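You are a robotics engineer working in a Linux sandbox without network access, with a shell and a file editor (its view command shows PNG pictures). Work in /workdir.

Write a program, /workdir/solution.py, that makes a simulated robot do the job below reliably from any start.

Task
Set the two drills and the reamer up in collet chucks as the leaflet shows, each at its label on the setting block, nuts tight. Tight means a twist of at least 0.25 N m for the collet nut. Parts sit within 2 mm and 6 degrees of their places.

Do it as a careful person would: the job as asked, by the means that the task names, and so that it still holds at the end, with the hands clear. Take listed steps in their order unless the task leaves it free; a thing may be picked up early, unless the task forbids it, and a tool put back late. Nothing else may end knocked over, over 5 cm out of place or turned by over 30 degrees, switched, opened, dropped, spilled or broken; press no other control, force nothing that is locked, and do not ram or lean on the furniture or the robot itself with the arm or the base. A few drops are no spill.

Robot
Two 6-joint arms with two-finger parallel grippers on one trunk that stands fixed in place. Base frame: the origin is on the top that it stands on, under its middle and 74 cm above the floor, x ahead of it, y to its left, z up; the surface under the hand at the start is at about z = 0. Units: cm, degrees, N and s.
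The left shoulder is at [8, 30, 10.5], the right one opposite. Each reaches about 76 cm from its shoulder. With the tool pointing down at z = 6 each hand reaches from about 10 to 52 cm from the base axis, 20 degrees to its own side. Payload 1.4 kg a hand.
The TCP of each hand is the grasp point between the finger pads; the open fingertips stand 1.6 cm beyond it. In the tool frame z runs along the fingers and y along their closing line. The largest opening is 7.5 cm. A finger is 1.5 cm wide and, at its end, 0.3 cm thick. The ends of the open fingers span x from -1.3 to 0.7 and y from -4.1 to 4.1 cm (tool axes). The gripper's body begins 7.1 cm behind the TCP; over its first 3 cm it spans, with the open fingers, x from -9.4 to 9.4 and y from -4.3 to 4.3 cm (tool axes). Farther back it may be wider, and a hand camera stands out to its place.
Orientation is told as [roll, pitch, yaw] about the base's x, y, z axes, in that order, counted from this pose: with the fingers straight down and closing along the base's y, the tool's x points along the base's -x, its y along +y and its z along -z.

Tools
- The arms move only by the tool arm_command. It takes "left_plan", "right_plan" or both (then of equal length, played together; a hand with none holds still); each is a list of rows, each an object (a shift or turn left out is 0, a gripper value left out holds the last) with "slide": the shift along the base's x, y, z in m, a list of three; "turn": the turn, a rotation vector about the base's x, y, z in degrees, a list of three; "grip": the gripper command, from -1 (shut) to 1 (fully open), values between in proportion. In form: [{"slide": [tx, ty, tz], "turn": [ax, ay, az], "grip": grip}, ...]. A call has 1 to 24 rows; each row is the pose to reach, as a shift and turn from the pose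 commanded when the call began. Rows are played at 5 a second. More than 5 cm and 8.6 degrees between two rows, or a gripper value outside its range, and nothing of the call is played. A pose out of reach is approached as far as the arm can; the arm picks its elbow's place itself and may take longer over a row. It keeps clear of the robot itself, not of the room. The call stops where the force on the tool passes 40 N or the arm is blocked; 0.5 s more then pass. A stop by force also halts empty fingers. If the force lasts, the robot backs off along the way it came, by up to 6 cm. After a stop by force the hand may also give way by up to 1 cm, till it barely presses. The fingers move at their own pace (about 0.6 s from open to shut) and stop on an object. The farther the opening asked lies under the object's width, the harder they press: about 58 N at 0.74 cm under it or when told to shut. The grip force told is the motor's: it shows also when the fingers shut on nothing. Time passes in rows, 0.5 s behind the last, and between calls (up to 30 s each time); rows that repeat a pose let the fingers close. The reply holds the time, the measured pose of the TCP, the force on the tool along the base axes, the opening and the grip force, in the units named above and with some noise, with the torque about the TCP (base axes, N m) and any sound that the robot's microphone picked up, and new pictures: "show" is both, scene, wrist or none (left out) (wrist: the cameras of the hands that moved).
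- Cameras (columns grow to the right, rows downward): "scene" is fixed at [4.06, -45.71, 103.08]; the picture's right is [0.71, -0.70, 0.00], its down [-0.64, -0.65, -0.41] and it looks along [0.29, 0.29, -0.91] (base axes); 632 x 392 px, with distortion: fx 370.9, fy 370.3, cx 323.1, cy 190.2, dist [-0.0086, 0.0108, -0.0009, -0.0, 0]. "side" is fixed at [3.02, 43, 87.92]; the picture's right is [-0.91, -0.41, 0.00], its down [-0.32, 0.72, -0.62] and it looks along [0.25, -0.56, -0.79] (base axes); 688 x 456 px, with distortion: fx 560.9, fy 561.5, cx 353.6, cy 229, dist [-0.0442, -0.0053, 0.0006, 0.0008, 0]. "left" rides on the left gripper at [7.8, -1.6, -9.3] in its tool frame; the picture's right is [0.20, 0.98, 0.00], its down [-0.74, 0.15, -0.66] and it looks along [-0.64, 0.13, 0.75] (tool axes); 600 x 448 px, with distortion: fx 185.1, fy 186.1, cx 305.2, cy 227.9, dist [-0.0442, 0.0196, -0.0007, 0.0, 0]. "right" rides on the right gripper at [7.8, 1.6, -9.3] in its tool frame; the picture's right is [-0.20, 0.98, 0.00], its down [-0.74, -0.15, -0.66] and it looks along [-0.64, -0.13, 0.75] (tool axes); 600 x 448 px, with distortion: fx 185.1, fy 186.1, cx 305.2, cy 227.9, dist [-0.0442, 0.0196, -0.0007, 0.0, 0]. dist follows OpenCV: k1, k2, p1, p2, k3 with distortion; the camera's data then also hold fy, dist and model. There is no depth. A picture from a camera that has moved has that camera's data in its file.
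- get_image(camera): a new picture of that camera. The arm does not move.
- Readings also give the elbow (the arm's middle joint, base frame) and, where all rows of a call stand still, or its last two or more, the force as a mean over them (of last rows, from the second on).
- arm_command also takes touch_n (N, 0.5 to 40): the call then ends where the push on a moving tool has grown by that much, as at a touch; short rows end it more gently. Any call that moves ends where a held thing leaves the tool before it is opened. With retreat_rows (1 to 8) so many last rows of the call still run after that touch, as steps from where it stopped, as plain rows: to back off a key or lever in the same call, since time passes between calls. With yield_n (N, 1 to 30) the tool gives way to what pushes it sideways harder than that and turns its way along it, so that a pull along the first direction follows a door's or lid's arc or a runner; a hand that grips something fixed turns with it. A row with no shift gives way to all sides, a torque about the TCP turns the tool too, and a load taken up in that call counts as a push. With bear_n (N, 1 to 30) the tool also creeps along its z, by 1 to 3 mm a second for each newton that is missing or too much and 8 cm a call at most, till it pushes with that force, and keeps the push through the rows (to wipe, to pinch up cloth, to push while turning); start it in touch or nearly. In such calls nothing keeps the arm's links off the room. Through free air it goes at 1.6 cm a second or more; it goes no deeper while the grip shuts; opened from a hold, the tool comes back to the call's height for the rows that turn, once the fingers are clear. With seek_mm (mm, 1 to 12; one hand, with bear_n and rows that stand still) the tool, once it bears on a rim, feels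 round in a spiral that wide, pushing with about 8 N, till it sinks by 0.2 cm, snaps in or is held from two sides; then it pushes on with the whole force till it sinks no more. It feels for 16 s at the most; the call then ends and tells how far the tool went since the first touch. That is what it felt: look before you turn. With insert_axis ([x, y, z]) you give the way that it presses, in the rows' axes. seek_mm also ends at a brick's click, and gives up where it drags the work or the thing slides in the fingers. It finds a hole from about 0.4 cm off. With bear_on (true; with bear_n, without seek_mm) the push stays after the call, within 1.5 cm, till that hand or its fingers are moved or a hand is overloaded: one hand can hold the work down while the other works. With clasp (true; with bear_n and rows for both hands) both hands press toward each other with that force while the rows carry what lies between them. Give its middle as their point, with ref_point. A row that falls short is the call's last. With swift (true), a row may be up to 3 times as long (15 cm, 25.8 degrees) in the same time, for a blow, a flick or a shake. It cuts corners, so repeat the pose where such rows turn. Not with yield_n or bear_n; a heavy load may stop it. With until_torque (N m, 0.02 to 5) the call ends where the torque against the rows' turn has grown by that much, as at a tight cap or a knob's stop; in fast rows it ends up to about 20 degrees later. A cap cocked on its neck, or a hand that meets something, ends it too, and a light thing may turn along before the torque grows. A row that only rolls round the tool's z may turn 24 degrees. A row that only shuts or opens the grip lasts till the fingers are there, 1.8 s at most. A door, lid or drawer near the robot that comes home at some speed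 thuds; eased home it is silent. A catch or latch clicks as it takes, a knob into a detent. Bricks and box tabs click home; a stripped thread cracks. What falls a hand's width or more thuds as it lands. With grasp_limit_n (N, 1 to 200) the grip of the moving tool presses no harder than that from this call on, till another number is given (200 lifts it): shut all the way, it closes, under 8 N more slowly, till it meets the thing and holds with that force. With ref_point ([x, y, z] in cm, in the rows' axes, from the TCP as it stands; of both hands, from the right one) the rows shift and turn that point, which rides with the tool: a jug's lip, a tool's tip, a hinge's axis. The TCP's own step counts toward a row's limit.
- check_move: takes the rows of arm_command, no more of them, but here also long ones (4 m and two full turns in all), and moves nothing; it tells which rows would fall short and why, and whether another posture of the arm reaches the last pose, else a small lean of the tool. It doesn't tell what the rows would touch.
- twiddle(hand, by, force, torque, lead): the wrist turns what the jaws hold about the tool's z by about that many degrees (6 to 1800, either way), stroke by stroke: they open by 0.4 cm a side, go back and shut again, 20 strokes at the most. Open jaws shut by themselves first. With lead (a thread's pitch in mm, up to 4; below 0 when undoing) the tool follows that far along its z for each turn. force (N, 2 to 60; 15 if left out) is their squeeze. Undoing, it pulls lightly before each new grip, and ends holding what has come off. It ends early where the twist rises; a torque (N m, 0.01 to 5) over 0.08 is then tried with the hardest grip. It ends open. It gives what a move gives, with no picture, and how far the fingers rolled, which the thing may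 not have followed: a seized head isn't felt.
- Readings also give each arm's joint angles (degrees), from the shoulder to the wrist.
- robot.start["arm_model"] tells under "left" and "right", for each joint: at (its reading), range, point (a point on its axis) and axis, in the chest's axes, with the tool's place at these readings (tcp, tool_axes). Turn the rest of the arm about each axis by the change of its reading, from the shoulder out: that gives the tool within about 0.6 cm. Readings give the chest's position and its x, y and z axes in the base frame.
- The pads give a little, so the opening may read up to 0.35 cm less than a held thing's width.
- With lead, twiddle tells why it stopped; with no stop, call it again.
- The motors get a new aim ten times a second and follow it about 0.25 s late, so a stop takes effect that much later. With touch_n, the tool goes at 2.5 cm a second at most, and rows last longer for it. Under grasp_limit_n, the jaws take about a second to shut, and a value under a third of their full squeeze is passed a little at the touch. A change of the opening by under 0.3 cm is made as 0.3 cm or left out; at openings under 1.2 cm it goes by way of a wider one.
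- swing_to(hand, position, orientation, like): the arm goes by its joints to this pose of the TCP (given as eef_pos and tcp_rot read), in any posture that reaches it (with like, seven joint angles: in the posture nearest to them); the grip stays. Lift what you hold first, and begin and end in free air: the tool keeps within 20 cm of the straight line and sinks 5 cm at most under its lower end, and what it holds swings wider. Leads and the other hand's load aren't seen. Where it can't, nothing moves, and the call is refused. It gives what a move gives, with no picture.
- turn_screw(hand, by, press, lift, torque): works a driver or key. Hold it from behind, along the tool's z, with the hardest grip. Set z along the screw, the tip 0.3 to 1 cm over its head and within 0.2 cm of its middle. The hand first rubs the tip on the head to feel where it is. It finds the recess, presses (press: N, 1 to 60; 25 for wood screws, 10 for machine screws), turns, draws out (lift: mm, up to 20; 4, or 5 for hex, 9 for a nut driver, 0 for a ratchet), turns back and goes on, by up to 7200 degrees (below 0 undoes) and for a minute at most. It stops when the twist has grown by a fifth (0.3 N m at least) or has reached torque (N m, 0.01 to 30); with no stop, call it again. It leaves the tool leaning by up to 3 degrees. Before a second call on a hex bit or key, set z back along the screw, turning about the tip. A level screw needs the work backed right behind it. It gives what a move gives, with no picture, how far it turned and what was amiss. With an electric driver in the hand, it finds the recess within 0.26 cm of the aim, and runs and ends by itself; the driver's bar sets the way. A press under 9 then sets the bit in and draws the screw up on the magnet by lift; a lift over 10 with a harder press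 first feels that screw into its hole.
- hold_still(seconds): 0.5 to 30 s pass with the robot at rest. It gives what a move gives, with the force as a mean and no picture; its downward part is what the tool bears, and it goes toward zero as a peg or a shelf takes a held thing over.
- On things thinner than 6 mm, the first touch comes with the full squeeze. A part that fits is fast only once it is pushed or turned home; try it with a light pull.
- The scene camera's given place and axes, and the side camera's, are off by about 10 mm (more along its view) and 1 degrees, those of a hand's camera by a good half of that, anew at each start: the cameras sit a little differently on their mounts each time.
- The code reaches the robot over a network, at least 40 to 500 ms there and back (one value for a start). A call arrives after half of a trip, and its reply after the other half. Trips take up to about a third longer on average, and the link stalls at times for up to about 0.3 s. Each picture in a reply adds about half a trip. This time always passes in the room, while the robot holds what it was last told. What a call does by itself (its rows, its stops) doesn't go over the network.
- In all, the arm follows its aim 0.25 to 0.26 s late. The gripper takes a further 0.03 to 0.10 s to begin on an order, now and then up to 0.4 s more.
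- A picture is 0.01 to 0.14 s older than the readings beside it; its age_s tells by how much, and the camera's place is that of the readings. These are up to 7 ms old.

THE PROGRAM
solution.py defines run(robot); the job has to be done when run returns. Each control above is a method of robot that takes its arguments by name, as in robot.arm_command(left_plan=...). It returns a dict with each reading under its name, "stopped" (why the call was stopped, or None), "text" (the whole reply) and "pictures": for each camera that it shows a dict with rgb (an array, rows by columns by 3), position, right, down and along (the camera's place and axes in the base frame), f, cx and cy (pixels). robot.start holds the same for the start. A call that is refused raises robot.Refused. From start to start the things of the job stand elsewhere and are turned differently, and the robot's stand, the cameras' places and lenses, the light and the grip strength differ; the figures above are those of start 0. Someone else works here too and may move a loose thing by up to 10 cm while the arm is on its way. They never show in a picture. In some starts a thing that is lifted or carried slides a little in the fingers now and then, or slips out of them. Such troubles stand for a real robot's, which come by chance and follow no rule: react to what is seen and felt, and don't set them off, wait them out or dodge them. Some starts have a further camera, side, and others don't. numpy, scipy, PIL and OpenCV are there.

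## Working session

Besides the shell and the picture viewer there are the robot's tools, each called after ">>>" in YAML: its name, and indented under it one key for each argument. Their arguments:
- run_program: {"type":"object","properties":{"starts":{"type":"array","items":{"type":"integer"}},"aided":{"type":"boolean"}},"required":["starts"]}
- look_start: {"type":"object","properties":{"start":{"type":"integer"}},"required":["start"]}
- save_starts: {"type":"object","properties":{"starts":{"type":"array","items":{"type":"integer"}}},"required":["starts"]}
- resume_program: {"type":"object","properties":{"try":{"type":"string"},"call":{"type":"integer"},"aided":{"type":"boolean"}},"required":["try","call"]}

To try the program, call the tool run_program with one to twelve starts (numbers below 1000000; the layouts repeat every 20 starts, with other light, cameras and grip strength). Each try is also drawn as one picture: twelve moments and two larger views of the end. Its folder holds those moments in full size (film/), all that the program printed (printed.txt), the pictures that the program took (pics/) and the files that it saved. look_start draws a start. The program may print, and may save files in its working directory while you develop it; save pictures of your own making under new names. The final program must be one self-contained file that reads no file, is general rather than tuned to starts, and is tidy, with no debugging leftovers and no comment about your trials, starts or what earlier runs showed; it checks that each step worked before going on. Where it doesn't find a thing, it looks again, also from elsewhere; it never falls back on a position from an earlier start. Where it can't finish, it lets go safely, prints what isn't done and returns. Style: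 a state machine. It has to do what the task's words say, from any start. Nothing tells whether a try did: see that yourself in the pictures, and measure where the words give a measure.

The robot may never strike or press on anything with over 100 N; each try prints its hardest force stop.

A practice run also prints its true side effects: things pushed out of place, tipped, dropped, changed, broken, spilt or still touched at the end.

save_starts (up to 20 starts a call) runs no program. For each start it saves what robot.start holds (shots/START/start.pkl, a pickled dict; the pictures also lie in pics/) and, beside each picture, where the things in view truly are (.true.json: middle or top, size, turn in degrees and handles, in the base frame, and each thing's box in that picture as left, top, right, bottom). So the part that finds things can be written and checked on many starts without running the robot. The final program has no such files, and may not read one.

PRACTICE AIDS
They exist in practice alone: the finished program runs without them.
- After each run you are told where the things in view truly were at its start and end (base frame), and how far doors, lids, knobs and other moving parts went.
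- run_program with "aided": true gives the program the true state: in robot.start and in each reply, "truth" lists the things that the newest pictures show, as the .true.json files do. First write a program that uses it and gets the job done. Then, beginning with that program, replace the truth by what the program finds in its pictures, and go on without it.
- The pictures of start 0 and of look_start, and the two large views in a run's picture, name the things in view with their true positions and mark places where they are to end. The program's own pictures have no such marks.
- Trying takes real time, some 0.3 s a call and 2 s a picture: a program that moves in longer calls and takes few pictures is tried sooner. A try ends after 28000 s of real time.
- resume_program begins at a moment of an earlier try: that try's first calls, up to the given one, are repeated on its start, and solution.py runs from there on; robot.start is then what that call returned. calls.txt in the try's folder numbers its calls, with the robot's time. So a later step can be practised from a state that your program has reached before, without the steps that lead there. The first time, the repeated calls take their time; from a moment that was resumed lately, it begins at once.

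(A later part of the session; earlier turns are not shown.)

```bash
cd /workdir && cat src/75_scout.py src/80_plans.py
```

```text
# ---------------------------------------------------------------- finding things in the pictures

def within_reach(places):
    return places[np.min([np.linalg.norm(places - foot(side), axis=1) for side in SIDES.values()], 0) < 64]


def detail(image):
    """How much each pixel stands out from its surroundings."""
    return np.linalg.norm(image - cv2.GaussianBlur(image, (0, 0), 6), axis=2)


BENCH = within_reach(grid((2, 68), (-92, 70), 0.6))
WIDE_BENCH = grid((14, 74), (-68, 40), 1.2)
FIXTURES = {LEAFLET: 'leaflet', TOOL_STAND: 'tool stand', CHUCK_STAND: 'chuck stand'}


class Scout:
    """One search: the pictures taken for it, the places that hint at a part, and those looked at in vain."""

    def __init__(self, chart, lost_at=None):
        self.chart, self.cell, self.lost_at = chart, chart.cell, lost_at
        self.views, self.overview, self.hints, self.refuted = [], None, [], []
        self.places = within_reach(grid((4, 64), (-86, 62), 2))
        self.coverage = np.zeros(len(self.places))
        self.looks = 0

    @property
    def lenience(self):
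        """How far a rating may fall short; it grows as the search goes on."""
        return 0.015 * np.clip(self.looks + len(self.refuted) - 4, 0, 10)

    def handy(self, places):
        """Which places are worth searching; their ring widens with every look."""
        return self.chart.handy(places, 53 + 2 * self.looks) if self.chart.block else True

    def fresh(self, places):
        """Which of these have not been looked at in vain."""
        refuted = [apart(places, place) > 3 for place, margin in self.refuted if margin <= -self.lenience]
        return np.all([self.handy(places), *refuted], 0)

    def add(self, view):
        self.views = [*self.views[:9], *self.views[9:][-5:], self.chart.bearings(view)]
        told = Sight(self.cell, view).read(self.places + Z, np.zeros((1, 3)), np.array([RED]))[:, 0, 1]
        self.coverage += told ** 3

    def uncovered(self, view):
        """The pixels of a picture that show neither an arm nor a known part."""
        others = [thing for thing in self.cell.things if thing not in self.chart.parts]
        return 1 - view.spread(self.cell.hidden(view.camera, view.ends(), others), 7)

    def compare(self, view):
        """Take hints from what has changed in the fixed camera's picture since the last search."""
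        self.add(view)
        self.overview = view
        if not self.chart.overview:
            return
        earlier, free = self.chart.overview
        free = free * self.uncovered(view)
        change = np.log((view.blurred(0.9) + 8) / (earlier.blurred(0.9) + 8)) * free[..., None]
        self.review(view, np.linalg.norm(change, axis=2) > 0.3)
        change = np.minimum(detail(change), 1.5 * detail(np.log(view.blurred(0.9) + 8))) * free
        change = cv2.GaussianBlur(np.clip(change - 0.1, 0, 0.3), (0, 0), 3)
        spots = BENCH + np.outer(self.chart.ground(BENCH) + 1, Z)
        strength = sample(change, view.pixels(view.camera.pose.local(spots))) * self.handy(spots)
        while strength.max() > 0.012 and len(self.hints) < 5:
            self.hints.append(spots[strength.argmax()])
            strength[apart(spots, self.hints[-1]) < 6] = 0

    def review(self, view, changed):
        """Forget a stand that has been moved, and what stood in it."""
        for stand in [thing for thing in self.chart.fixed.values() if thing.shape in (TOOL_STAND, CHUCK_STAND)]:
            points = view.camera.pose.local(stand.pose @ stand.shape.skin[:, :3])
            if sample(changed.astype(np.float32), view.pixels(points)).mean() > 0.25:
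                for part in self.chart.loose:
                    if stand.shape.solids[-1].distance(stand.pose.local(part.pose.p)) < 0.5:
                        self.chart.forget(part)
                self.chart.forget(stand)
                self.lost_at = None

    def conclude(self):
        for view in self.cell.recall([self.overview]):
            self.chart.overview = view, self.uncovered(view)

    def sights(self, views):
        return [Sight(self.cell, view) for view in self.cell.recall(views)]

    def remeasure(self):
        for view in self.cell.recall(self.views):
            self.chart.bearings(view)

    def next_spot(self):
        """The part of the bench most worth a further look."""
        self.looks += 1
        centre, reach = (self.lost_at, 12) if self.lost_at is not None else (vec(28, -10, 0), 40)
        want = np.exp(-1.5 * self.coverage - apart(self.places, centre) / reach)
        want *= (self.chart.ground(self.places) < 1) & self.handy(self.places)
        gaps = apart(self.places[:, None], self.places)
        best = (np.exp(-(gaps / 8) ** 2) @ want * np.sqrt(want)).argmax()
        self.coverage += 0.5 * np.exp(-(gaps[best] / 6) ** 2)
        return self.places[best]

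    def find_fixtures(self):
        cell, fixed = self.cell, self.chart.fixed
        if BLOCK not in fixed:
            found = [(*best, view) for view in cell.recall(self.views)
                     for best in search([Sight(cell, view)], BLOCK, BENCH)]
            score, pose, view = max(found, key=lambda item: item[0], default=(0, None, None))
            if score < 0.45:
                return
            fixed[BLOCK] = cell.add('block', BLOCK, pose, spread_of((1.5, 1.5, 0.02), (0.02, 0.02, 3)))
            self.views.insert(0, self.views.pop(self.views.index(view)))
            self.remeasure()
        known = len(fixed)
        for shape, name in FIXTURES.items():
            for score, pose in search(self.sights(self.views), shape, WIDE_BENCH) if shape not in fixed else ():
                if score > 0.5:
                    fixed[shape] = cell.add(name, shape, pose, spread_of((0.8, 0.8, 0.02), (0.02, 0.02, 3)))
                if score > 0.5 and shape is LEAFLET:
                    cell.add('wall', WALL, Pose(pose @ vec(0, 9.65, 0), fixed[BLOCK].pose.R), np.zeros(6))
        if len(fixed) > known:
            self.remeasure()

    def find_tools(self):
        """Tell the tools in their stand apart by their colours."""
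        parts = [part for part in self.chart.missing if part.shape in TOOLS]
        holes = [hole.place for hole in self.chart.holes(TOOLS[0])
                 if all(norm(part.pose.p - hole.place) > 1 for part in self.chart.loose)]
        if parts and holes and self.lost_at is None:
            sights = self.sights(self.views)
            scores = np.array([likeness(sights, part.shape, np.eye(3), np.array(holes)) for part in parts])
            for i, j in zip(*linear_sum_assignment(-scores)):
                self.chart.admit(parts[i], Pose(holes[j]))

    def find_parts(self):
        """Enter the parts that plainly stand upright. Gives the likeliest place for another, or None."""
        self.find_tools()
        leads = [(0.3, hint) for hint in self.hints]
        for kind in dict.fromkeys(part.kind for part in self.chart.missing):
            parts = [part for part in self.chart.missing if part.kind is kind]
            for score, pose in search(self.sights(self.views), kind.shape, BENCH[self.fresh(BENCH)], len(parts) + 2):
                if parts and score > kind.least and pose.axis[2] > 0.99 and self.lost_at is None \
                        and kind not in TOOL_KINDS:
                    self.chart.admit(parts.pop(), pose)
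                elif parts and score > kind.least * np.clip(0.35 + 0.15 * (len(self.refuted) - self.looks), 0.25, 0.9):
                    leads.append((min(score / kind.least, 1.5), pose @ kind.shape.centre))
        if self.lost_at is not None:
            below = self.lost_at * (1, 1, 0)
            leads.append((0.7, below + Z * (self.chart.ground(below[None])[0] + 1)))
            leads = [(worth + 1.2 * any(apart(hint, place) < 5 for hint in self.hints) - apart(below, place) / 40, place)
                     for worth, place in leads]
        leads = [lead for lead in leads if self.chart.missing and self.fresh(lead[1])]
        return max(leads, key=lambda lead: lead[0])[1] if leads else None

    def resting(self, shape, place):
        """For each way that a shape can be turned, the places near a spot where it would stay so."""
        ground = self.chart.ground(grid((-12, 12), (-12, 12), 0.25) + place).reshape(97, 97)
        props = cv2.dilate(ground, np.ones((5, 5)))
        shifts = grid((-3.6, 3.6), (-3.6, 3.6), 0.3)
        points = np.vstack([shape.corners, shape.cloud[::len(shape.cloud) // 80 + 1]]) - shape.centre
        turns = [about(Z, yaw) @ rest.pose.R for rest in RESTS[shape]
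                 for yaw in range(0, rest.yaws.stop, max(rest.yaws.step // 2, 1))]
        for R in turns:
            yield R, place * (1, 1, 0) + shifts - Z * (points @ R[2]).min() - R @ shape.centre
        if not ground[16:-16, 16:-16].any():
            return
        ways = [way for way in sphere(1500) if 0 < way[2] < 0.9] if shape in TOOLS else sphere(300)
        for R in turns + [turning(Z, way) for way in ways]:
            cloud = points @ R.T
            cells = tuple(np.rint((shifts[:, None, :2] + cloud[:, :2] + 12) / 0.25).astype(int).T[::-1])
            heights, under = (ground[cells].T - cloud[:, 2]).max(1), props[cells].T
            touching = heights[:, None] + cloud[:, 2] - under < 0.12
            borne = (touching @ (cloud @ ring(1, 0, 8)[:, :3].T > -0.35)).all(1) & (touching * under).any(1)
            if borne.any():
                yield R, place * (1, 1, 0) + shifts[borne] + np.outer(heights[borne], Z) - R @ shape.centre

    def guesses(self, sights, part, place):
        """The likeliest poses of a part near a place: at rest on something, propped up, or in a hole."""
        shape, found = part.shape, []
        options = [(np.eye(3), berth.place[None]) for berth in self.chart.berths(part.kind)
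                   if apart(berth.place, place) < 5]
        for R, places in options + list(self.resting(shape, place)):
            scores = agreement(sights, shape, R, places)
            pose = Pose(places[scores.argmax()], R)
            found.append((scores.max() + 0.1 * at_rest(shape, pose), pose))
        chosen = []
        for _, pose in sorted(found, key=lambda item: -item[0]):
            alike = [other for other in chosen if abs(other.axis[2] - pose.axis[2]) < 0.2]
            if len(chosen) < 7 and len(alike) < 3 and all(angle(pose.axis, other.axis) > 14 for other in alike):
                chosen.append(pose)
        return chosen

    def fit(self, part, guess, views):
        self.chart.admit(part, guess)
        for view in self.cell.recall(views):
            self.cell.measure(view, part, 0.2)

    def rating(self, part, guess, views, sights):
        """By how much a part, fitted to all the views from a guess, passes for being there."""
        with self.cell.kalman.supposing():
            self.fit(part, guess, views)
            fits = [fit for view in self.cell.recall(views) if (fit := self.cell.align(view, part)[0])]
            support = sum(fit.support * fit.length for fit in fits) / (sum(fit.length for fit in fits) + 40)
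            rating = support + agreement(sights, part.shape, part.pose.R, part.pose.p[None])[0] / 2
        self.chart.forget(part)
        return rating + 0.08 * at_rest(part.shape, guess) - part.kind.sure

    def examine(self, place, views):
        """Which missing part the views show best near a place: its rating, the part and its rough pose."""
        sights = self.sights(views)
        parts = {part.kind: part for part in self.chart.missing}.values()
        guesses = [(part, pose @ Pose(R=about(Z, spin))) for part in parts
                   for pose in self.guesses(sights, part, place) for spin in part.spins]
        return max(((self.rating(*guess, views, sights), *guess) for guess in guesses), key=lambda item: item[0])

    def accept(self, part, guess, views):
        self.fit(part, guess, views)
        for view in self.cell.recall(views):
            self.chart.read_flutes(view, part)
        self.hints = [hint for hint in self.hints if apart(hint, part.centre) > 6]
        self.chart.seated(part)


# ---------------------------------------------------------------- choosing how to take and place a part

PITCHES = (8, 15, 25, 35, 45, 53, 60, 75, 90, 105, 118, 128, 140, 155, 170,
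           -15, -35, -50, -60, -75, -90, -110, -130, -142, -155)
STAND_OFF, LEAST_GAP, TIGHT_GAP, TIGHT_PLAY = 5.5, 0.3, 0.08, 0.9
STROKE_OPENING, STROKE_STAND_OFF = NUT_HOLD.width + 1.2, 2.5


@cache
def adjusted(shape, hold, pitch, hand):
    """A hold, moved along the part until the fingers miss the rest of it; None if they never do."""
    for rise in (0, 0.3, 0.6, 0.9):
        moved = replace(hold, height=hold.height + rise)
        clouds = [moved.grasp(azimuth, pitch).local(shape.cloud) for azimuth in (0, 45, 90)]
        if hand.gaps(np.vstack(clouds), hold.width + (0.9 if hold.width < 4.3 else 1.3)).min() > 0.28:
            return moved
    return None


def grasps(shape, hold, pose, hand):
    """The grasps that come from above, each no deeper than what the part rests on allows."""
    first = bearing(-pose.R[2]) if abs(pose.axis[2]) < 0.95 else 0
    tips, floor = hand.extremes(hold.opening)[0], max((pose @ shape.corners)[:, 2].min(), 0)
    for azimuth, pitch in itertools.product(first + np.arange(0, 360, 15), (90, -90) if hold.roll else PITCHES):
        tool = pose @ hold.grasp(azimuth, pitch)
        if tool.axis[2] < -0.45 and abs(tool.R[2, 1]) < 0.55:
            depth = round(hold.depth + max(floor + 0.15 - (tool @ tips)[:, 2].min(), 0) / -tool.axis[2], 1)
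            fitted = depth < 1.55 and adjusted(shape, replace(hold, depth=depth), pitch, hand)
            if fitted:
                yield fitted, azimuth, pitch


def strain(arm, tools):
    """A cost for how near some tool poses bring an arm to its limits."""
    postures = [arm.linkage.joints_for(tool) for tool in tools]
    least = min(map(slack, postures))
    if least < 2.5:
        return np.inf
    return 3 / least + 0.5 * (postures[0][5] / 100) ** 2 + 0.5 * ((postures[0][4] - 90) / 50) ** 2


def crowding(room, tools, width, least=LEAST_GAP):
    """A cost for how near some tool poses bring an arm to other things and to its own foot."""
    postures = [room.arm.linkage.joints_for(tool) for tool in tools]
    gap = min(room.gap(q, width) for q in postures)
    if gap < least:
        return np.inf
    return max(0.7 / gap - 0.35, 0) + 6 * max(2.2 - min(room.own_gaps(q, width)[0] for q in postures), 0)


def cheapest(options):
    """Of (first cost, functions for further costs, item), the least total cost and its item."""
    best = np.inf, None
    for cost, further, item in sorted(options, key=lambda option: option[0]):
        for each in further:
            cost += each() if cost < best[0] else 0
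        if cost < best[0]:
            best = cost, item
    return best


@dataclass
class Transfer:
    """One arm takes a part with a grasp and sets it down in a seat."""
    arm: Arm
    part: Part
    hold: Hold
    grasp: Pose
    seat: Seat
    planned: Pose
    spin: float = 0.0

    def taking(self):
        """The grasp follows the part's place and axis, but not its spin."""
        pose = self.part.pose
        return Pose(pose.p, turning(self.planned.axis, pose.axis) @ self.planned.R) @ self.grasp

    def placing(self, lift):
        return self.seat.pose(self.spin, lift) @ self.part.placement.inverse

    @property
    def above(self):
        return self.seat.misfit(self.part)[1]

    @property
    def outdated(self):
        """Whether the part lies otherwise than planned for; the spin of a lying one is too unsure to count."""
        pose = self.part.pose
        distance, degrees = self.planned.gap(pose)
        return distance > 1 or (degrees if pose.axis[2] > 0.9 else angle(pose.axis, self.planned.axis)) > 8


class Planner:
    """Chooses arms, grasps, resting places and viewpoints, shunning the tool poses that have failed."""

    def __init__(self, chart):
        self.chart, self.cell = chart, chart.cell
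        self.shunned = []

    def shun(self, tool):
        return sum(2 * np.exp(-norm(np.divide(tool.gap(other), (4, 25))) ** 2) for other in self.shunned)

    def effort(self, arm, tools):
        cost = strain(arm, tools)
        return cost + self.shun(tools[0]) if cost < np.inf else cost

    def lift_for(self, kind, pose):
        """How far a part has to rise to be free of its hole and of the bench."""
        if any(norm(berth.place - pose.p) < 1 for berth in self.chart.berths(kind)):
            return 5.2 if kind is CHUCK_KIND else 4.2
        return 2.5

    def takings(self, part, pose, holds, least_gap=LEAST_GAP):
        """Ways to take a part: a first cost, a function for the cost of crowding, the arm, the hold and its angles."""
        lift, options = self.lift_for(part.kind, pose), []
        for arm in self.cell.arms:
            room = Room(arm, [part], alone=True)
            for hold, azimuth, pitch in (each for basic in holds for each in grasps(part.shape, basic, pose, arm.hand.shape)):
                tool = pose @ hold.grasp(azimuth, pitch)
                tools = [tool, backed(tool, 2.5), backed(tool, STAND_OFF), tool.shifted(Z * lift)]
                cost = self.effort(arm, tools) + abs(tool.R[2, 1]) * (pose.axis[2] < 0.9) + 2 * (hold.play == TIGHT_PLAY)
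                cost += abs(hold.height - part.shape.centre[2]) / 4
                if cost < np.inf:
                    options.append((cost, cache(partial(crowding, room, tools, hold.opening, least_gap)), arm, hold, azimuth, pitch))
        return options

    def placing(self, room, seat, grasp, hold, least_gap=LEAST_GAP):
        """The least cost of setting down a part that is grasped so, and the spin for it."""
        options = []
        for spin in seat.spins:
            low, high = (seat.pose(spin, lift) @ grasp for lift in (0, seat.entry + 1.5))
            tools = [low, high, backed(low, 3.5)]
            cost = self.effort(room.arm, tools) if low.axis[2] < 0.1 else np.inf
            options.append((cost, [partial(crowding, room, tools, hold.opening, least_gap)], spin))
        return cheapest(options)

    def room_at(self, arm, part, seat):
        return Room(arm, [part, *self.chart.stack(seat.station)], alone=True)

    def direct(self, part, pose, seat, takings):
        """The least cost of bringing a part from a pose to a seat in one go, and the way to do it."""
        rooms, options = {arm: self.room_at(arm, part, seat) for arm in self.cell.arms}, []

        @cache
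        def placing(arm, hold, azimuth, pitch):
            return self.placing(rooms[arm], seat, hold.grasp(azimuth, pitch), hold)[0]

        for cost, crowded, arm, hold, azimuth, pitch in takings:
            grasp = hold.grasp(azimuth, pitch)
            slant = abs(pitch - 10) if seat.carrier else angle(pose.R @ grasp.axis, -Z)
            further = crowded, partial(placing, arm, hold, azimuth if len(seat.spins) < 3 else 0, pitch)
            options.append((cost + min(slant / 35, slant / 100 + 0.9) ** 2, further[::-1 if seat.carrier else 1],
                            Transfer(arm, part, hold, grasp, seat, pose)))
        return cheapest(options)

    def free_spots(self, part, near):
        """Some free spots in the middle of the bench, the roomiest and nearest first."""
        spots = grid((18, 44), (-50, 26), 4)
        free = np.minimum(Room(self.cell.right, [part], alone=True).tree.query(spots + 2 * Z)[0], 11)
        order = np.argsort(np.linalg.norm(spots - near, axis=1) / 8 - free)
        chosen = []
        for spot in spots[order][free[order] > 6.5]:
            if len(chosen) < 6 and all(norm(spot - other) > 9 for other in chosen):
                chosen.append(spot)
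        return chosen

    def rests(self, part, leans):
        """Seats on the bench: upright, then lying, let go with the upper end raised by each of the leans."""
        shape = part.shape
        spots = self.free_spots(part, (part.centre + self.chart.block.centre) / 2)
        lying = next(rest.pose.R for rest in RESTS[shape] if abs(rest.pose.axis[2]) < 0.5)

        def resting(spot, heading, lean):
            R = about(Z, heading) @ about(X, -lean) @ lying
            return Pose(spot - (R @ shape.centre) * (1, 1, 0) - Z * (shape.corners @ R[2]).min(), R)

        if shape is NUT or shape in COLLETS:
            yield from (Seat(Pose(spot), settled=Pose(spot)) for spot in spots)
        for lean, spot, heading in itertools.product(leans, spots, range(0, 360, 45)):
            yield Seat(resting(spot, heading, lean), settled=resting(spot, heading, 0))

    def vacant(self, seats, part):
        return [seat for seat in seats
                if all(apart(other.pose.p, seat.place) > 2 for other in self.chart.loose if other is not part)]

    def onward(self, part, pose, seats):
        """The cheapest move from a pose into one of the seats; the earlier ones are preferred."""
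        best, takings = (np.inf, None), self.takings(part, pose, part.kind.holds[:1])
        for rank, seat in enumerate(self.vacant(seats, part)):
            extra = 1.2 * rank + 1.5 * (seat.station is None)
            if extra < best[0]:
                cost, transfer = self.direct(part, pose, seat, takings)
                best = min(best, (cost + extra, transfer), key=lambda option: option[0])
        return best

    def relay(self, part):
        """A first leg to a rest on the bench from which the part can be brought further."""
        holds = [*part.kind.holds, *(replace(hold, play=TIGHT_PLAY) for hold in part.kind.holds)]
        takings = self.takings(part, part.pose, holds, TIGHT_GAP)
        seats = self.chart.perches(part.kind) or self.chart.seats(part.kind)
        inverted, best = part.pose.axis[2] < -0.7, (np.inf, None)
        for rest in self.rests(part, (0, -12, -24) if inverted else (0,)):
            first, transfer = self.direct(part, part.pose, rest, takings)
            if first < best[0]:
                second = self.onward(part, rest.settled, seats)[0] + rest.pose().gap(rest.settled)[1] / 20
                best = min(best, (first + second, transfer), key=lambda option: option[0])
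                if best[0] < 7 or second < 4:
                    break
        return best[1]

    def transfer(self, kind):
        """The next move toward setting in a part of this kind, or None. Fallen ones go first."""
        seats = self.chart.seats(kind) + self.chart.perches(kind)
        parts = [part for part in self.chart.loose if part.kind is kind]
        parts.sort(key=lambda part: apart(part.centre, self.chart.block.centre))
        fallen = [part for part in parts if part.pose.axis[2] < 0.9 or part.pose.p[2] > 1.2]
        for group in [[part] for part in fallen] + [[part for part in parts if part not in fallen]]:
            options = (self.onward(part, part.pose, seats) for part in group)
            transfer = min(options, key=lambda option: option[0], default=(0, None))[1]
            if transfer:
                return transfer
        return next(filter(None, map(self.relay, parts)), None)

    def destination(self, move, giving_up):
        """The move, with a seat and a spin for the part as it now lies in the fingers: as planned, or any other."""
        part, chart = move.part, self.chart
        others = self.vacant(chart.seats(part.kind) + chart.perches(part.kind), part) if move.seat.carrier else []
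        for seat in itertools.chain([] if giving_up else [move.seat, *others], self.rests(part, (0, 15, 30, 45, 60, 90))):
            room = self.room_at(move.arm, part, seat)
            room.load = None
            finer = replace(seat, spins=range(0, 360, 5)) if seat.spins == Seat.spins else seat
            spin = self.placing(room, finer, part.placement.inverse, move.hold, TIGHT_GAP)[1]
            if spin is not None:
                return replace(move, seat=seat, spin=spin)
        return None

    def stroke(self, nut):
        """The arm, the pitch and the first and last azimuth of the widest stroke for turning a nut."""
        options, centre = [], Pose(nut.pose.p)
        for arm in self.cell.arms:
            room = Room(arm, self.chart.stack(nut.station), alone=True)
            azimuths = bearing(nut.centre - foot(arm.side)) + np.arange(-100, 101, 10)
            for pitch in (0, 8, 15, 25, 35, 45):
                span = []
                for azimuth in azimuths:
                    tools = [centre.shifted(Z * lift) @ NUT_HOLD.grasp(azimuth, pitch) for lift in (0.3, -0.7)]
                    free = strain(arm, tools) < 1.6 and crowding(room, tools, STROKE_OPENING) < 0.6
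                    span = span[-15:] + [azimuth] if free else []
                    if len(span) > 3:
                        middle = centre @ NUT_HOLD.grasp(np.mean(span), pitch)
                        cost = pitch / 6 - len(span) + 2 * self.effort(arm, [backed(middle, STROKE_STAND_OFF)])
                        options.append((cost, (), (arm, pitch, span[-1], span[0])))
        return cheapest(options)[1]

    def vantage(self, point, distance, eyes):
        """An arm and a tool pose from which to see a point, unlike the earlier eyes if that can be."""
        around = point + ring(1.2, 0.5, 6)[:, :3]
        options = []

        def covered(eye):
            return 6 * self.cell.behind_things(eye, around).mean()

        for arm in self.cell.arms:
            room = Room(arm, alone=True)
            for azimuth, pitch, more in itertools.product(range(0, 360, 20), (0, 15, 30, 45, 60), (0, 4, 10, 20)):
                tool = Pose(point) @ Hold(0, distance + more, 0).grasp(azimuth, pitch)
                eye = tool @ arm.camera.placement.p
                alike = sum(max(1 - angle(eye - point, other - point) / 45, 0) for other in eyes)
                cost = self.effort(arm, [tool]) + 3 * alike + pitch / 40 + more / 8 if tool.p[2] > 11.5 else np.inf
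                options.append((cost, [partial(covered, eye), partial(crowding, room, [tool], 7.5)], (arm, tool)))
        return cheapest(options)[1]
```

```bash
cd /workdir && cat src/90_job.py
```

```text
# ---------------------------------------------------------------- the job, as a state machine

class State(Enum):
    SURVEY, SEARCH, INSPECT, CHOOSE, APPROACH, GRASP, CARRY, INSERT, RELEASE, TIGHTEN, RECOVER, FINISH = range(12)


LOOKOUTS = {'right': (-55, -5, 40), 'left': (10, -30, -65)}
THREAD_PITCH, TIGHT_TORQUE, FULL_TURN, MOST_TURN = 0.15, 0.5, 1460, 2400
MOST_LOOKS, MOST_SETBACKS = 18, 12
GRIPPING, SLIDING, SLIPPING = (0.2, 0.08, 1), (0.12, 0.5, 2), (0.5, 1.0, 8)


class Job:
    """Each state is a method that does one step, checks it, and names the next state."""

    def __init__(self, robot):
        self.robot, self.cell = robot, Cell(robot)
        self.chart = Chart(self.cell)
        self.planner, self.scout = Planner(self.chart), Scout(self.chart)
        self.move = self.lead = None
        self.setbacks = self.setbacks_in_hand = 0
        self.state = State.SURVEY

    def run(self):
        while self.state:
            self.step()

    def step(self):
        try:
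            self.state = getattr(self, self.state.name.lower())()
        except (Setback, self.robot.Refused, np.linalg.LinAlgError) as trouble:
            print(f'{self.state.name.lower()}: {trouble}')
            self.setbacks += 1
            self.state = State.RECOVER

    def make_way(self, arm):
        for other in self.cell.arms:
            if other is not arm:
                park(other)

    def miss(self, part):
        """Give up the belief about where a part is, and have it searched for near its last place."""
        self.scout = Scout(self.chart, part.centre)
        self.chart.forget(part)

    def lose(self, part, why):
        self.miss(part)
        raise Setback(f'the {part.name} {why}')

    # ------------------------------------------------------------ looking for things

    def survey(self):
        cell = self.cell
        for arm in cell.arms:
            self.scout.add(cell.picture(arm.name))
        for arm in (cell.right, cell.left):
            for heading in LOOKOUTS[arm.name]:
                opening = 7.5 if heading == LOOKOUTS[arm.name][0] else 0
                travel(arm, facing_out(arm.side, heading, 24, 21, 12), opening, show='wrist')
                self.scout.add(cell.picture(arm.name))
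            park(arm)
        self.scout.compare(cell.picture('scene'))
        return State.SEARCH

    def peer_at(self, point, distance, views):
        """Add a picture of a point to some others, taken from elsewhere."""
        vantage = self.planner.vantage(point, distance, [view.eye for view in views])
        if vantage:
            arm, tool = vantage
            self.planner.shunned.append(tool)
            self.make_way(arm)
            travel(arm, tool, 7.5, show='wrist')
            views.append(self.cell.picture(arm.name))
            self.scout.add(views[-1])

    def search(self):
        scout, chart = self.scout, self.chart
        scout.find_fixtures()
        self.lead = scout.find_parts() if chart.block else None
        if self.lead is not None and len(scout.refuted) < MOST_LOOKS:
            return State.INSPECT
        if not chart.missing or scout.looks >= MOST_LOOKS:
            scout.conclude()
            return State.CHOOSE if chart.block else State.FINISH
        self.peer_at(scout.next_spot(), 16, [])
        return State.SEARCH

    def inspect(self):
        scout, place, views, margin = self.scout, self.lead, [], -1
        for _ in range(2):
            for _ in range(2):
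                self.peer_at(place, 9, views)
            if views:
                margin, part, guess = scout.examine(place, views)
                place = guess @ part.shape.centre
            if not -0.3 < margin < 0.15:
                break
        if margin > -scout.lenience:
            scout.accept(part, guess, views)
        else:
            scout.refuted.append((self.lead, margin))
        return State.SEARCH

    # ------------------------------------------------------------ moving a part

    def choose(self):
        chart = self.chart
        self.move, self.setbacks_in_hand = None, 0
        if chart.slack_nuts:
            return State.TIGHTEN
        level = min(len(chart.stack(station)) for station in range(3))
        if level == len(STEPS):
            return State.FINISH
        kinds = [kind for kind in dict.fromkeys(STEPS[level]) if chart.seats(kind)]
        for kind in sorted(kinds, key=lambda kind: chart.seats(kind)[0].place[1]):
            self.move = self.planner.transfer(kind)
            if self.move:
                return State.APPROACH
        self.scout = Scout(chart)
        self.setbacks += 3
        for part in chart.loose:
            if part.kind in kinds:
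                self.lose(part, 'cannot be taken as it seems to lie')
        raise Setback(f'no {kinds[0].name} has been found')

    def see_part(self):
        move = self.move
        if not self.chart.recognise(self.chart.look(move.arm), move.part):
            self.lose(move.part, 'is not where it was')

    def approach(self):
        move = self.move
        self.make_way(move.arm)
        travel(move.arm, backed(move.taking(), STAND_OFF), move.hold.opening + 0.3, show='wrist')
        self.see_part()
        self.setbacks += 0.5 * move.outdated
        return State.CHOOSE if move.outdated and self.setbacks < MOST_SETBACKS else State.GRASP

    def grasp(self):
        move = self.move
        arm, part, hold = move.arm, move.part, move.hold
        arm.glide(backed(move.taking(), 2.5), opening=hold.opening, show='wrist')
        self.see_part()
        if angle(move.planned.axis, part.pose.axis) > 15:
            raise Setback(f'the {part.name} lies otherwise than it seemed')
        for _ in range(3):
            arm.glide(move.taking(), 0.6, touch_n=10)
            if arm.pose.gap(move.taking())[0] < 0.25:
                break
        if arm.pose.gap(move.taking())[0] > 0.45:
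            raise Setback(f'the hand does not get to the {part.name}')
        lift = self.planner.lift_for(part.kind, part.pose)
        arm.grip(0)
        if not hold.fits(arm.width):
            self.lose(part, 'is not between the fingers')
        held = arm.pose.inverse @ part.pose
        part.put(held.shifted(-Y * (held @ (Z * hold.height))[1]), np.zeros(6), arm.linkage)
        arm.held, part.hold = part, hold
        self.cell.kalman.loosen(part.slot, self.slide(*GRIPPING))
        retreat(arm, Z, lift, lift, show='wrist')
        self.see_load(self.see_seat(), part.spins)
        return State.CARRY

    def slide(self, level, down, tilt):
        """How the part may have moved between the pads: by so many cm level and down, and so many degrees."""
        part = self.move.part
        R, droops = part.placement.R, part.shape is CHUCK and self.move.planned.axis[2] < 0.9
        spread = doubt(part.shape, R, 0, (0.6, tilt + 10 * droops, 0.6), 3, Z * part.hold.height)
        spread[:3, :3] = R.T @ np.diag((1, 0.2, 1)) @ self.move.arm.pose.R.T * (level, level, down)
        return spread

    def see_seat(self):
        move = self.move
        view = self.chart.look(move.arm)
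        for below in self.chart.stack(move.seat.station):
            if norm(below.centre - move.arm.pose.p) < 20:
                self.cell.measure(view, below, 0.45)
        return view

    def see_load(self, view, spins=(0,)):
        """Measure how the part lies in the fingers."""
        trials = ((SLIDING, 0.5), (SLIPPING, 0.45), (SLIDING, 0.3))[self.setbacks_in_hand > 0:]
        if not any(self.cell.track(view, self.move.part, self.slide(*way), least, spins) for way, least in trials):
            raise Setback(f'the {self.move.part.name} cannot be made out between the fingers')

    def carry(self):
        giving_up = self.setbacks_in_hand > 1 + (self.move.seat.carrier is not None)
        move = self.planner.destination(self.move, giving_up)
        if not move:
            raise Setback(f'the {self.move.part.name} cannot be set down as it is held')
        self.move = move
        travel(move.arm, move.placing(move.seat.entry + 1.5), show='wrist')
        self.see_load(self.see_seat())
        shifted = move.arm.pose.gap(move.placing(move.seat.entry + 1.5))[1] > 10
        self.setbacks_in_hand += 0.5 * shifted
        return State.CARRY if shifted and not giving_up else State.INSERT

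    def lowest(self):
        """How far above its seat the part has to be let go, for the fingers to stay clear."""
        move = self.move
        room = Room(move.arm)
        return next((lift for lift in np.arange(0, move.seat.entry, 0.1)
                     if room.hand_gap(move.placing(lift), move.arm.width + 0.2) > 0.25), move.seat.entry - 1)

    def line_up(self):
        """Hover just above the seat until the pictures show the part in line with it."""
        move = self.move
        for lift in (0.8, 0.4, 0.3, 0.3):
            move.arm.glide(move.placing(move.seat.entry + lift), 0.6, show='wrist')
            view = self.see_seat()
            if not self.cell.measure(view, move.part, 0.55):
                self.see_load(view)
            if lift < 0.5 and move.seat.misfit(move.part)[0] < 0.1:
                break

    def is_in(self):
        """Whether the part is so far down that it can be let go."""
        move = self.move
        self.cell.measure(self.see_seat(), move.part, 0.45)
        return move.above < self.lowest() + 0.35

    def lower(self):
        """Lower the part until it is down or something stops it; whether it is down."""
        move = self.move
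        entry, lowest = move.seat.entry, self.lowest()
        lifts = [*np.arange(entry + 0.1, entry - 0.6, -0.2), *np.arange(entry - 0.9, lowest, -0.45)]
        lifts = [lift for lift in lifts if lift > lowest] + [lowest if lowest else -0.3] * 2
        for _ in range(3):
            before = move.above
            goals = [move.placing(lift) for lift in lifts if lift < before]
            move.arm.play(move.arm.postures(goals or [move.arm.pose]), touch_n=7, show='wrist')
            if self.is_in():
                return True
            if before - move.above < 0.25:
                break
        return move.part.shape is not NUT and move.above < move.seat.entry - 1.6

    def feel_rim(self):
        """A tool stopped by the collet's face tells the height of its foot, which one camera cannot."""
        move, kalman = self.move, self.cell.kalman
        x, y, _ = move.part.pose.p
        kalman.loosen(move.part.slot, self.slide(*SLIDING))
        kalman.observe(vec(0, 0, 1, y, -x, 0) @ (move.part.jacobian() - move.seat.carrier.jacobian()),
                       move.seat.entry - 0.05 - move.above, 0.06)
        self.cell.measure(self.see_seat(), move.part, 0.45)

    def seek(self, millimetres):
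        """Feel round for the hole; whether the part went in."""
        move, arm = self.move, self.move.arm
        axis = arm.reading.R @ arm.pose.R.T @ -move.seat.pose().axis
        arm.play([arm.linkage.q] * 2, bear_n=6, seek_mm=millimetres, insert_axis=axis.tolist(), show='wrist')
        arm.aim = arm.reading
        return self.is_in() or move.part.shape is not NUT and move.above < move.seat.entry - 1.6

    def insert(self):
        move = self.move
        if not move.seat.carrier:
            move.arm.glide(move.placing(-0.4), 0.4, touch_n=6)
            return State.RELEASE
        for millimetres in (4, 0, 5.5):
            self.line_up()
            if self.lower():
                return State.RELEASE
            if move.part.shape in TOOLS:
                self.feel_rim()
            if millimetres and self.seek(millimetres):
                return State.RELEASE
        raise Setback(f'the {move.part.name} does not go in')

    def release(self):
        move, chart = self.move, self.chart
        arm, part, seat = move.arm, move.part, move.seat
        arm.held = None
        if seat.carrier:
            chart.settle(part, seat)
            part.station = None
        else:
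            chart.admit(part, seat.settled @ Pose(R=about(Z, move.spin)))
        arm.grip(move.hold.opening)
        withdraw(arm, 3.5, show='wrist')
        if not seat.carrier:
            self.see_part()
        else:
            leeway = doubt(part.shape, part.placement.R, (0.15, 0.15, 0.5), 3)
            spins = part.spins if seat.station is None else (0,)
            if not self.cell.track(chart.look(arm), part, leeway, 0.35, spins) or not chart.seated(part):
                self.lose(part, 'does not sit in its place')
        if part.station is None:
            self.setbacks += 1
            self.planner.shunned.append(arm.pose)
        else:
            self.setbacks, self.planner.shunned = 0, []
        return State.CHOOSE if self.setbacks <= MOST_SETBACKS else State.FINISH

    # ------------------------------------------------------------ tightening

    def tighten(self):
        nut = self.chart.slack_nuts[0]
        chuck, plan = nut.carrier, self.planner.stroke(nut)
        if not plan:
            raise Setback('neither arm can turn the nut')
        arm, pitch, first, last = plan

        def tool(azimuth):
            return Pose(chuck.pose @ (Z * nut.placement.p[2])) @ NUT_HOLD.grasp(azimuth, pitch)

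        def heading():
            return (first + last) / 2 + wrap(bearing(-arm.pose.R[:, 0]) - (first + last) / 2)

        def swing(end):
            count = int(abs(end - heading()) / 7.8) + 1
            return arm.postures(map(tool, [*np.linspace(heading(), end, count + 1)[1:], end]))

        def turn(end, opening, **options):
            start = heading()
            reply = arm.play([arm.linkage.q] * 2 + swing(end), opening, 0.3, **options)
            if not NUT_HOLD.fits(arm.width):
                raise Setback('the fingers did not close on the nut')
            nut.turned += start - heading()
            sunk = THREAD_PITCH * np.clip(nut.turned, 0, FULL_TURN) / 360
            nut.placement = Pose(Z * (NUT_KIND.seat - sunk), nut.placement.R)
            return reply['stopped']

        def screw_on():
            while not nut.tight and nut.turned < MOST_TURN:
                arm.play([arm.linkage.q] + swing(first), STROKE_OPENING, 0.3)
                squeeze = 0.35 if nut.turned < FULL_TURN + 150 else 0.8
                stopped = turn(last, NUT_HOLD.width - squeeze, until_torque=0.3)
                while stopped and not nut.tight and heading() > last - 3:
                    turn(heading() - 3, 0)
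                    nut.tight = arm.torque[2] > TIGHT_TORQUE

        def screw_off():
            nut.tight = False
            for _ in range(int((nut.turned + 90) / (first - last)) + 1):
                arm.play([arm.linkage.q] + swing(last), STROKE_OPENING, 0.3)
                turn(first, 0, until_torque=1.2)

        self.make_way(arm)
        middle = (first + last) / 2
        self.planner.shunned.append(backed(tool(middle), STROKE_STAND_OFF))
        travel(arm, backed(tool(middle), STROKE_STAND_OFF), STROKE_OPENING + 0.6, show='wrist')
        self.cell.measure(self.chart.look(arm), chuck, 0.4)
        arm.glide(tool(middle), 1.0, opening=STROKE_OPENING)
        screw_on()
        if nut.turned < FULL_TURN / 2:
            screw_off()
            screw_on()
        arm.grip(STROKE_OPENING + 0.6)
        withdraw(arm, 3.5, show='wrist')
        if not nut.tight:
            nut.station, nut.turned = None, 0.0
            raise Setback('the nut does not take the thread')
        return State.CHOOSE

    # ------------------------------------------------------------ when something goes wrong

    def recover(self):
        move, cell = self.move, self.cell
        if self.setbacks > MOST_SETBACKS + 4:
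            return State.FINISH
        if move and move.arm.held and move.hold.fits(move.arm.width):
            return self.recover_in_hand()
        self.move = None
        if move and move.arm.held:
            self.miss(move.part)
            move.arm.held = None
        elif move and move.part in self.chart.loose:
            self.planner.shunned.append(move.taking())
        if move and move.part in self.chart.missing:
            cell.take(self.robot.hold_still(seconds=2))
            self.scout.add(cell.picture(move.arm.name))
        for arm in cell.arms:
            if arm.pose.p[2] < 14 or Room(arm, alone=True).gap(arm.linkage.q, arm.width) < 1:
                arm.grip(min(arm.width + 1.2, 7.5))
                withdraw(arm, 5)
        if self.setbacks > MOST_SETBACKS:
            return State.FINISH
        if not self.chart.missing:
            return State.CHOOSE
        for arm in cell.arms:
            park(arm)
        self.scout.compare(cell.picture('scene'))
        return State.SEARCH

    def recover_in_hand(self):
        """Lift the part clear, to try another way to a seat or to put it down."""
        move = self.move
        self.setbacks_in_hand += 1
        self.planner.shunned.append(move.placing(0))
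        if self.setbacks_in_hand < 5 and Room(move.arm, alone=True).gap(move.arm.linkage.q, move.arm.width) < 0.5:
            lift = np.clip(move.seat.entry + 1 - move.above, 1, 9)
            retreat(move.arm, Z, lift, lift)
        return State.CARRY

    def finish(self):
        for station, colour in enumerate(('red', 'blue', 'yellow')):
            stack = self.chart.stack(station)
            undone = [f'no {step[station].name} is set in' for step in STEPS[len(stack):]]
            if undone or not stack[-1].tight:
                print(f'Not done at the {colour} label:', ', '.join(undone) or 'the nut is not tight')
        for arm in self.cell.arms:
            with suppress(Setback, self.robot.Refused):
                if arm.held:
                    arm.held, height = None, (arm.held.pose @ arm.held.shape.corners)[:, 2].min()
                    arm.glide(arm.pose.shifted(-Z * height), 0.5, touch_n=6)
                    arm.grip(min(arm.width + 2, 7.5))
                    withdraw(arm, 5)
                park(arm)


def run(robot):
    Job(robot).run()
```

```bash
cd /workdir && cat dev/rec.py dev/job.py dev/rp.py dev/replay.py dev/x.py dev/lib.py dev/brief.sh; ls runs | tail -20
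```

```text
import pickle, traceback, os, glob, time
LOG=[]; BASE=[0]
_out=open('notes.txt','w')
np.set_printoptions(precision=2, suppress=True, linewidth=250)
def callno(): return len(LOG)-1+BASE[0]
def note(*a):
    print('[%d]'%callno(),*[round(float(x),2) if isinstance(x,(float,np.floating)) else x for x in a],file=_out,flush=True)
def _strip(o):
    o=dict(o)
    if o.get('pictures'): o['pictures']={c:{k:v for k,v in p.items() if k!='rgb'} for c,p in o['pictures'].items()}
    return o
class Rec:
    def __init__(self, robot):
        self._r = robot; LOG.append(('start', {}, _strip(robot.start))); self.start = robot.start; self.Refused = robot.Refused
    def __getattr__(self, name):
        f = getattr(self._r, name)
        def call(**kw):
            try: out = f(**kw)
            except self.Refused as e:
                LOG.append((name,kw,{'refused':str(e)})); note('REFUSED',e); raise
            LOG.append((name, kw, _strip(out)))
            if out.get('stopped'): note('   stopped:',out['stopped'][:90])
            if 'heard' in out.get('text',''): note('   ',[l for l in out['text'].split('\n') if 'heard' in l])
            return out
        return call
def _consts():
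    c={}
    for n,v in list(globals().items()):
        if n.isupper() and isinstance(v,(Shape,Kind)): c[n]=v
        if n.isupper() and isinstance(v,list) and v and isinstance(v[0],(Shape,Kind)): c.update({n+str(i):x for i,x in enumerate(v)})
    for n,v in list(c.items()):
        for i,h in enumerate(getattr(v,'holds',())): c[n+'.hold%d'%i]=h
    c.update({n:v for n,v in globals().items() if isinstance(v,type) and v.__module__==Pose.__module__})
    c.update({'State.'+s.name:s for s in State})
    return c
def checkpoint(obj):
    ids={id(v):n for n,v in _consts().items()}
    class P(pickle.Pickler):
        def persistent_id(s,o):
            if isinstance(o,Rec): return 'robot'
            if isinstance(o,View): return 'view'
            return ids.get(id(o))
    os.makedirs('ck',exist_ok=True)
    with open('ck/%d.pkl'%callno(),'wb') as f: P(f).dump(obj)
def restore(r,run,call):
    c=_consts(); c['robot']=r; c['view']=None; BASE[0]=call
    class U(pickle.Unpickler):
        def persistent_load(s,n): return c[n]
    return U(open(glob.glob('/workdir/runs/%s/ck/%d.pkl'%(run,call))[0],'rb')).load()
def save_log():
    pickle.dump([('skip',{},{})]*BASE[0]+LOG, open('log.pkl', 'wb'))
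def last(): return [o for n,k,o in LOG[-4:] if 'time' in o and 'right_width' in o][-1]
def st(arm,tag=''):
    o=last(); note(tag,'p',arm.pose.p,'w',arm.width,'F',arm.force,'T',arm.torque)
def truth(name,near):
    T=next((o['truth'] for n,k,o in LOG[::-1] if o.get('truth')),[])
    ts=[t for t in T if t['name']==name]
    if ts:
        t=min(ts,key=lambda t:norm(near-t['centre'])); return 'true-est %s yaw %s tilt %s'%(np.array(t['centre'])-near,t['yaw'],t['tilt'])
    return ''
def desc(part):
    return '%s %s yaw %.1f tilt %.1f %s'%(part.name,part.centre,bearing(part.pose.R[:,0]),angle(part.pose.axis,Z),truth('collet '+part.name if part.name in('chuck','nut') else part.name,part.centre))
def run(robot):
    r = Rec(robot)
    try: main(r)
    except Exception: traceback.print_exc(); traceback.print_exc(file=_out)
    finally: save_log(); _out.close()
RESUME=None; LIMIT=None
def _wrap(cls,name,after):
    f=getattr(cls,name)
    def g(self,*a,**k):
        out=f(self,*a,**k); after(self,out,*a,**k); return out
    setattr(cls,name,g)
def _fit(f): return 'sup %.2f len %d off %.1f'%(f.support,f.length,norm(f.offset)) if f else 'NOFIT'
_wrap(Cell,'track',lambda s,o,view,thing,*a,**k: note('  track',desc(thing),_fit(o)))
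def _load(s,o,*a,**k): note('  load',np.round(s.move.seat.misfit(s.move.part),2),o if o is not None else '','F',s.move.arm.force,'w',s.move.arm.width)
for _n in ('line_up','is_in'): _wrap(Job,_n,_load)
_wrap(Job,'seek',lambda s,o,mm: note('!seek',mm,o))
_wrap(Job,'feel_rim',lambda s,o: note('!rim',desc(s.move.part)))
_wrap(Job,'tighten',lambda s,o: note('  turned',[(round(p.turned),p.tight) for p in s.chart.parts[9:]]))
_wrap(Scout,'compare',lambda s,o,v: note('  hints',s.hints))
_wrap(Scout,'accept',lambda s,o,part,*a: note('  accept',desc(part),part.flutes))
_wrap(Chart,'resemblance',lambda s,o,view,part: note('  resemblance',part.name,o))
_wrap(Scout,'examine',lambda s,o,place,views: note('  examine',place,len(views),o[0],o[1].name,o[2]@o[1].shape.centre,'tilt %.0f'%angle(o[2].axis,Z)))
_wrap(Job,'peer_at',lambda s,o,point,d,views: note('  peer',point,'from',views and views[-1].eye))
_wrap(Planner,'destination',lambda s,o,m,g: o and o.seat is not m.seat and note('!other seat',o.seat.station,bool(o.seat.carrier)))
def _moved(s,o,*a,**k):
    if k.get('touch_n') or k.get('until_torque') and o['stopped'] or k.get('bear_n'): st(s,'  play')
_wrap(Arm,'play',_moved)
_wrap(Arm,'grip',lambda s,o,*a,**k: st(s,'  grip'))
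_print=print
def print(*a,**k):
    if 'file' not in k: note('!!',*a)
    _print(*a,**k)
def main(r):
    if r.start['time']>1:
        job=restore(r,*RESUME); job.robot=job.cell.robot=r; job.cell.take(r.start)
    else: job=Job(r)
    while job.state:
        checkpoint(job); s=job.state; t=time.process_time()
        note('==',s.name,'t=%.0f'%last()['time'],'cpu=%.0f'%t)
        job.step()
        if s.name in('SURVEY','SEARCH') and job.state is not State.SEARCH:
            for th in job.cell.things[1:]: note('   ',desc(th))
        if s is State.CHOOSE and job.state is State.APPROACH:
            m=job.move; note('   plan',m.arm.name,desc(m.part),'->',m.seat.station,'pitch %.0f'%np.degrees(np.arctan2(-m.grasp.R[2,0],-m.grasp.R[2,2])),'tilt %.0f'%angle(m.taking().axis,-Z))
        save_log()
        if LIMIT and LIMIT(job): break
    import resource; note('END t=%.0f cpu=%.0f rss=%d'%(last()['time'],time.process_time(),resource.getrusage(0).ru_maxrss/1000))
# rp.py RUN call steps : replay some steps with notes
exec(open('/workdir/dev/replay.py').read())
exec(open('/workdir/dev/job.py').read())
def again(run,call,steps):
    job,rp=at(run,call); BASE[0]=call
    try:
        for i in range(steps): note('==',job.state.name); job.step()
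    except Stop as e: print('stop',e)
    return job
if __name__=='__main__':
    for a in sys.argv[1:]:
        r,c,n=a.split(':'); print(r); again(r,int(c),int(n))
# offline replay of a logged run from a checkpoint
exec(open('/workdir/dev/lib.py').read())
os.makedirs('/tmp/rp',exist_ok=True); os.chdir('/tmp/rp')
exec(open('/workdir/dev/rec.py').read())
_out=sys.stdout
class Stop(Exception): pass
class Replay:
    class Refused(Exception): pass
    def __init__(s,run,call): s.L=load(run); s.i=call; s.start=s.L[call][2]; s.until=10**9
    def __getattr__(s,name):
        def call(**kw):
            s.i+=1
            if s.i>s.until or s.i>=len(s.L): raise Stop()
            n,k,o=s.L[s.i]
            if n!=name: raise Stop('diverged at %d: %s vs %s'%(s.i,name,n))
            return o
        return call
def at(run,call):
    LOG.clear(); rp=Replay(run,call); r=Rec(rp)
    job=restore(r,run,call); job.robot=job.cell.robot=r; job.cell.take(r.start); return job,rp
def cks(run): return sorted(int(os.path.basename(f)[:-4]) for f in glob.glob('/workdir/runs/%s/ck/*.pkl'%run))
def seen(run,call):
    """job at the last checkpoint before the call, with the arms and picture of that call (no measurements)"""
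    job,rp=at(run,max(c for c in cks(run) if c<call))
    for i in range(rp.i+1,call+1):
        if 'time' in rp.L[i][2]: job.cell.take(dict(rp.L[i][2],pictures=rp.L[i][2].get('pictures') if i==call else None)); LOG.append(rp.L[i])
    return job
def out(ims,cols): sheet(ims,cols,'/workdir/v/o.png')
exec(open('/workdir/dev/replay.py').read())
ims=[]
for run,call in (('020_start103',22),('020_start103',39),('020_start103',52),('020_start103',62),('020_start103',64),('020_start100',61),('020_start100',64),('020_start100',66),('020_start100',76),('020_start100',94),('020_start100',24),('020_start113',58)):
    ck=[c for c in cks(run) if c>=call][0]
    job,rp=at(run,call if call in cks(run) else ck)
    part=job.move.part; arm=job.move.arm
    if ck!=call:
        pl=part.placement,part.carrier; job=seen(run,call); part=job.move.part; arm=job.move.arm
    v=job.cell.views.get(arm.name)
    if v is None: continue
    v.image=(v.image/255)**0.6*200
    im=overlay(job.cell,v,[part],k=300,crop=part,pad=15); ims.append(label(im,'%s %d'%(run[-3:],call)))
out(ims,4)
# loads src/*.py into this namespace + debug helpers
import os; os.environ['OPENBLAS_NUM_THREADS']='1'
import glob as _g, sys, pickle, time
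for _f in sorted(_g.glob('/workdir/src/*.py')):
    exec(compile(open(_f).read(), _f, 'exec'))
sys.path.insert(0,'/workdir/dev')
from mos import load, sheet
np.set_printoptions(precision=2, suppress=True, linewidth=200)
class Fake:
    def __init__(self, start): self.start = start
def overlay(cell, view, things, k=2, crop=None, pad=25):
    im = np.clip(view.image*1.25,0,255).astype(np.uint8)[:, :, ::-1]
    allu=[]
    pts=[]
    for t in things:
        P = view.camera.pose.inverse @ t.pose
        e = t.shape.outline(P.local(np.zeros(3)))
        e = e[view.frames(P @ e[:, :3])]
        if not len(e): continue
        h = cell.hidden(view.camera, t.pose @ e[:, :3], [t])
        for s in getattr(t.shape,'solids',[]): h |= s.hides(P.local(np.zeros(3)), e[:, :3], -0.07)
        u = view.pixels(P @ e[~h, :3]); pts.append(u)
        u2 = view.pixels(P @ (e[~h, :3]+0.01*e[~h,3:6])); 
        if crop is t: allu.append(view.pixels(P @ e[:, :3]))
    x0=y0=0
    if allu:
        a=np.vstack(allu); c=(a.min(0)+a.max(0))/2; r=(a.max(0)-a.min(0)).max()/2+pad
        x0,y0=(c-r).astype(int); n=int(2*r)
        im=cv2.copyMakeBorder(im,400,400,400,400,0)[y0+400:y0+400+n,x0+400:x0+400+n]
        k=k/n
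    im = cv2.resize(im, None, fx=k, fy=k, interpolation=cv2.INTER_CUBIC)
    for u in pts:
        for x, y in u: cv2.circle(im, (int(((x-x0+.5)*k-.5)*8), int(((y-y0+.5)*k-.5)*8)), 9, (0,255,0), -1, cv2.LINE_AA, 3)
    return im
def label(im,s):
    cv2.putText(im,s,(3,14),0,0.45,(0,0,0),3); cv2.putText(im,s,(3,14),0,0.45,(0,255,255),1); return im
SHAPES={'collet chuck':CHUCK,'collet nut':NUT,'large collet':COLLETS[0],'small collet':COLLETS[1],'medium collet':COLLETS[2],'spot drill':TOOLS[0],'twist drill':TOOLS[1],'reamer':TOOLS[2],'chuck stand':CHUCK_STAND,'drill stand':TOOL_STAND,'leaflet':LEAFLET}
def truth_of(log):
    T={}
    for n,k,o in log:
        for t in o.get('truth',[]): T[(t['name'],tuple(t['centre']))]=t
    return list(T.values())
def true_pose(t):
    s=SHAPES[t['name']]
    return Pose(np.array(t['centre'])-Z*(s.height/2 if s is not NUT else 1.3), about(Z,t['yaw']))
#!/bin/bash
# brief.sh RUN [from to] : compact notes
awk -v a=${2:-0} -v b=${3:-99999} '{n=substr($1,2,length($1)-2)+0} n>=a&&n<=b' /workdir/runs/$1/notes.txt | grep -v '^\[[0-9]*\]     [a-z]' | sed -e 's/  */ /g' -e 's/true-est/T/' -e 's/\[ /[/g' -e 's/ \]/]/g' -e 's/stopped in row/row/' -e 's/ cpu=[0-9]*$//' | cut -c1-${W:-150}
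018_start14
018_start18
018_start19
018_start24
018_start3
018_start6
018_start9
019_start101
019_start102
019_start104
019_start105
019_start106
019_start108
020_start100
020_start103
020_start107
020_start113
020_start115
020_start117
020_start122
```

```bash
cd /workdir && time python3 dev/x.py
```

```text
real	0m4.381s
user	0m4.245s
sys	0m0.107s
```

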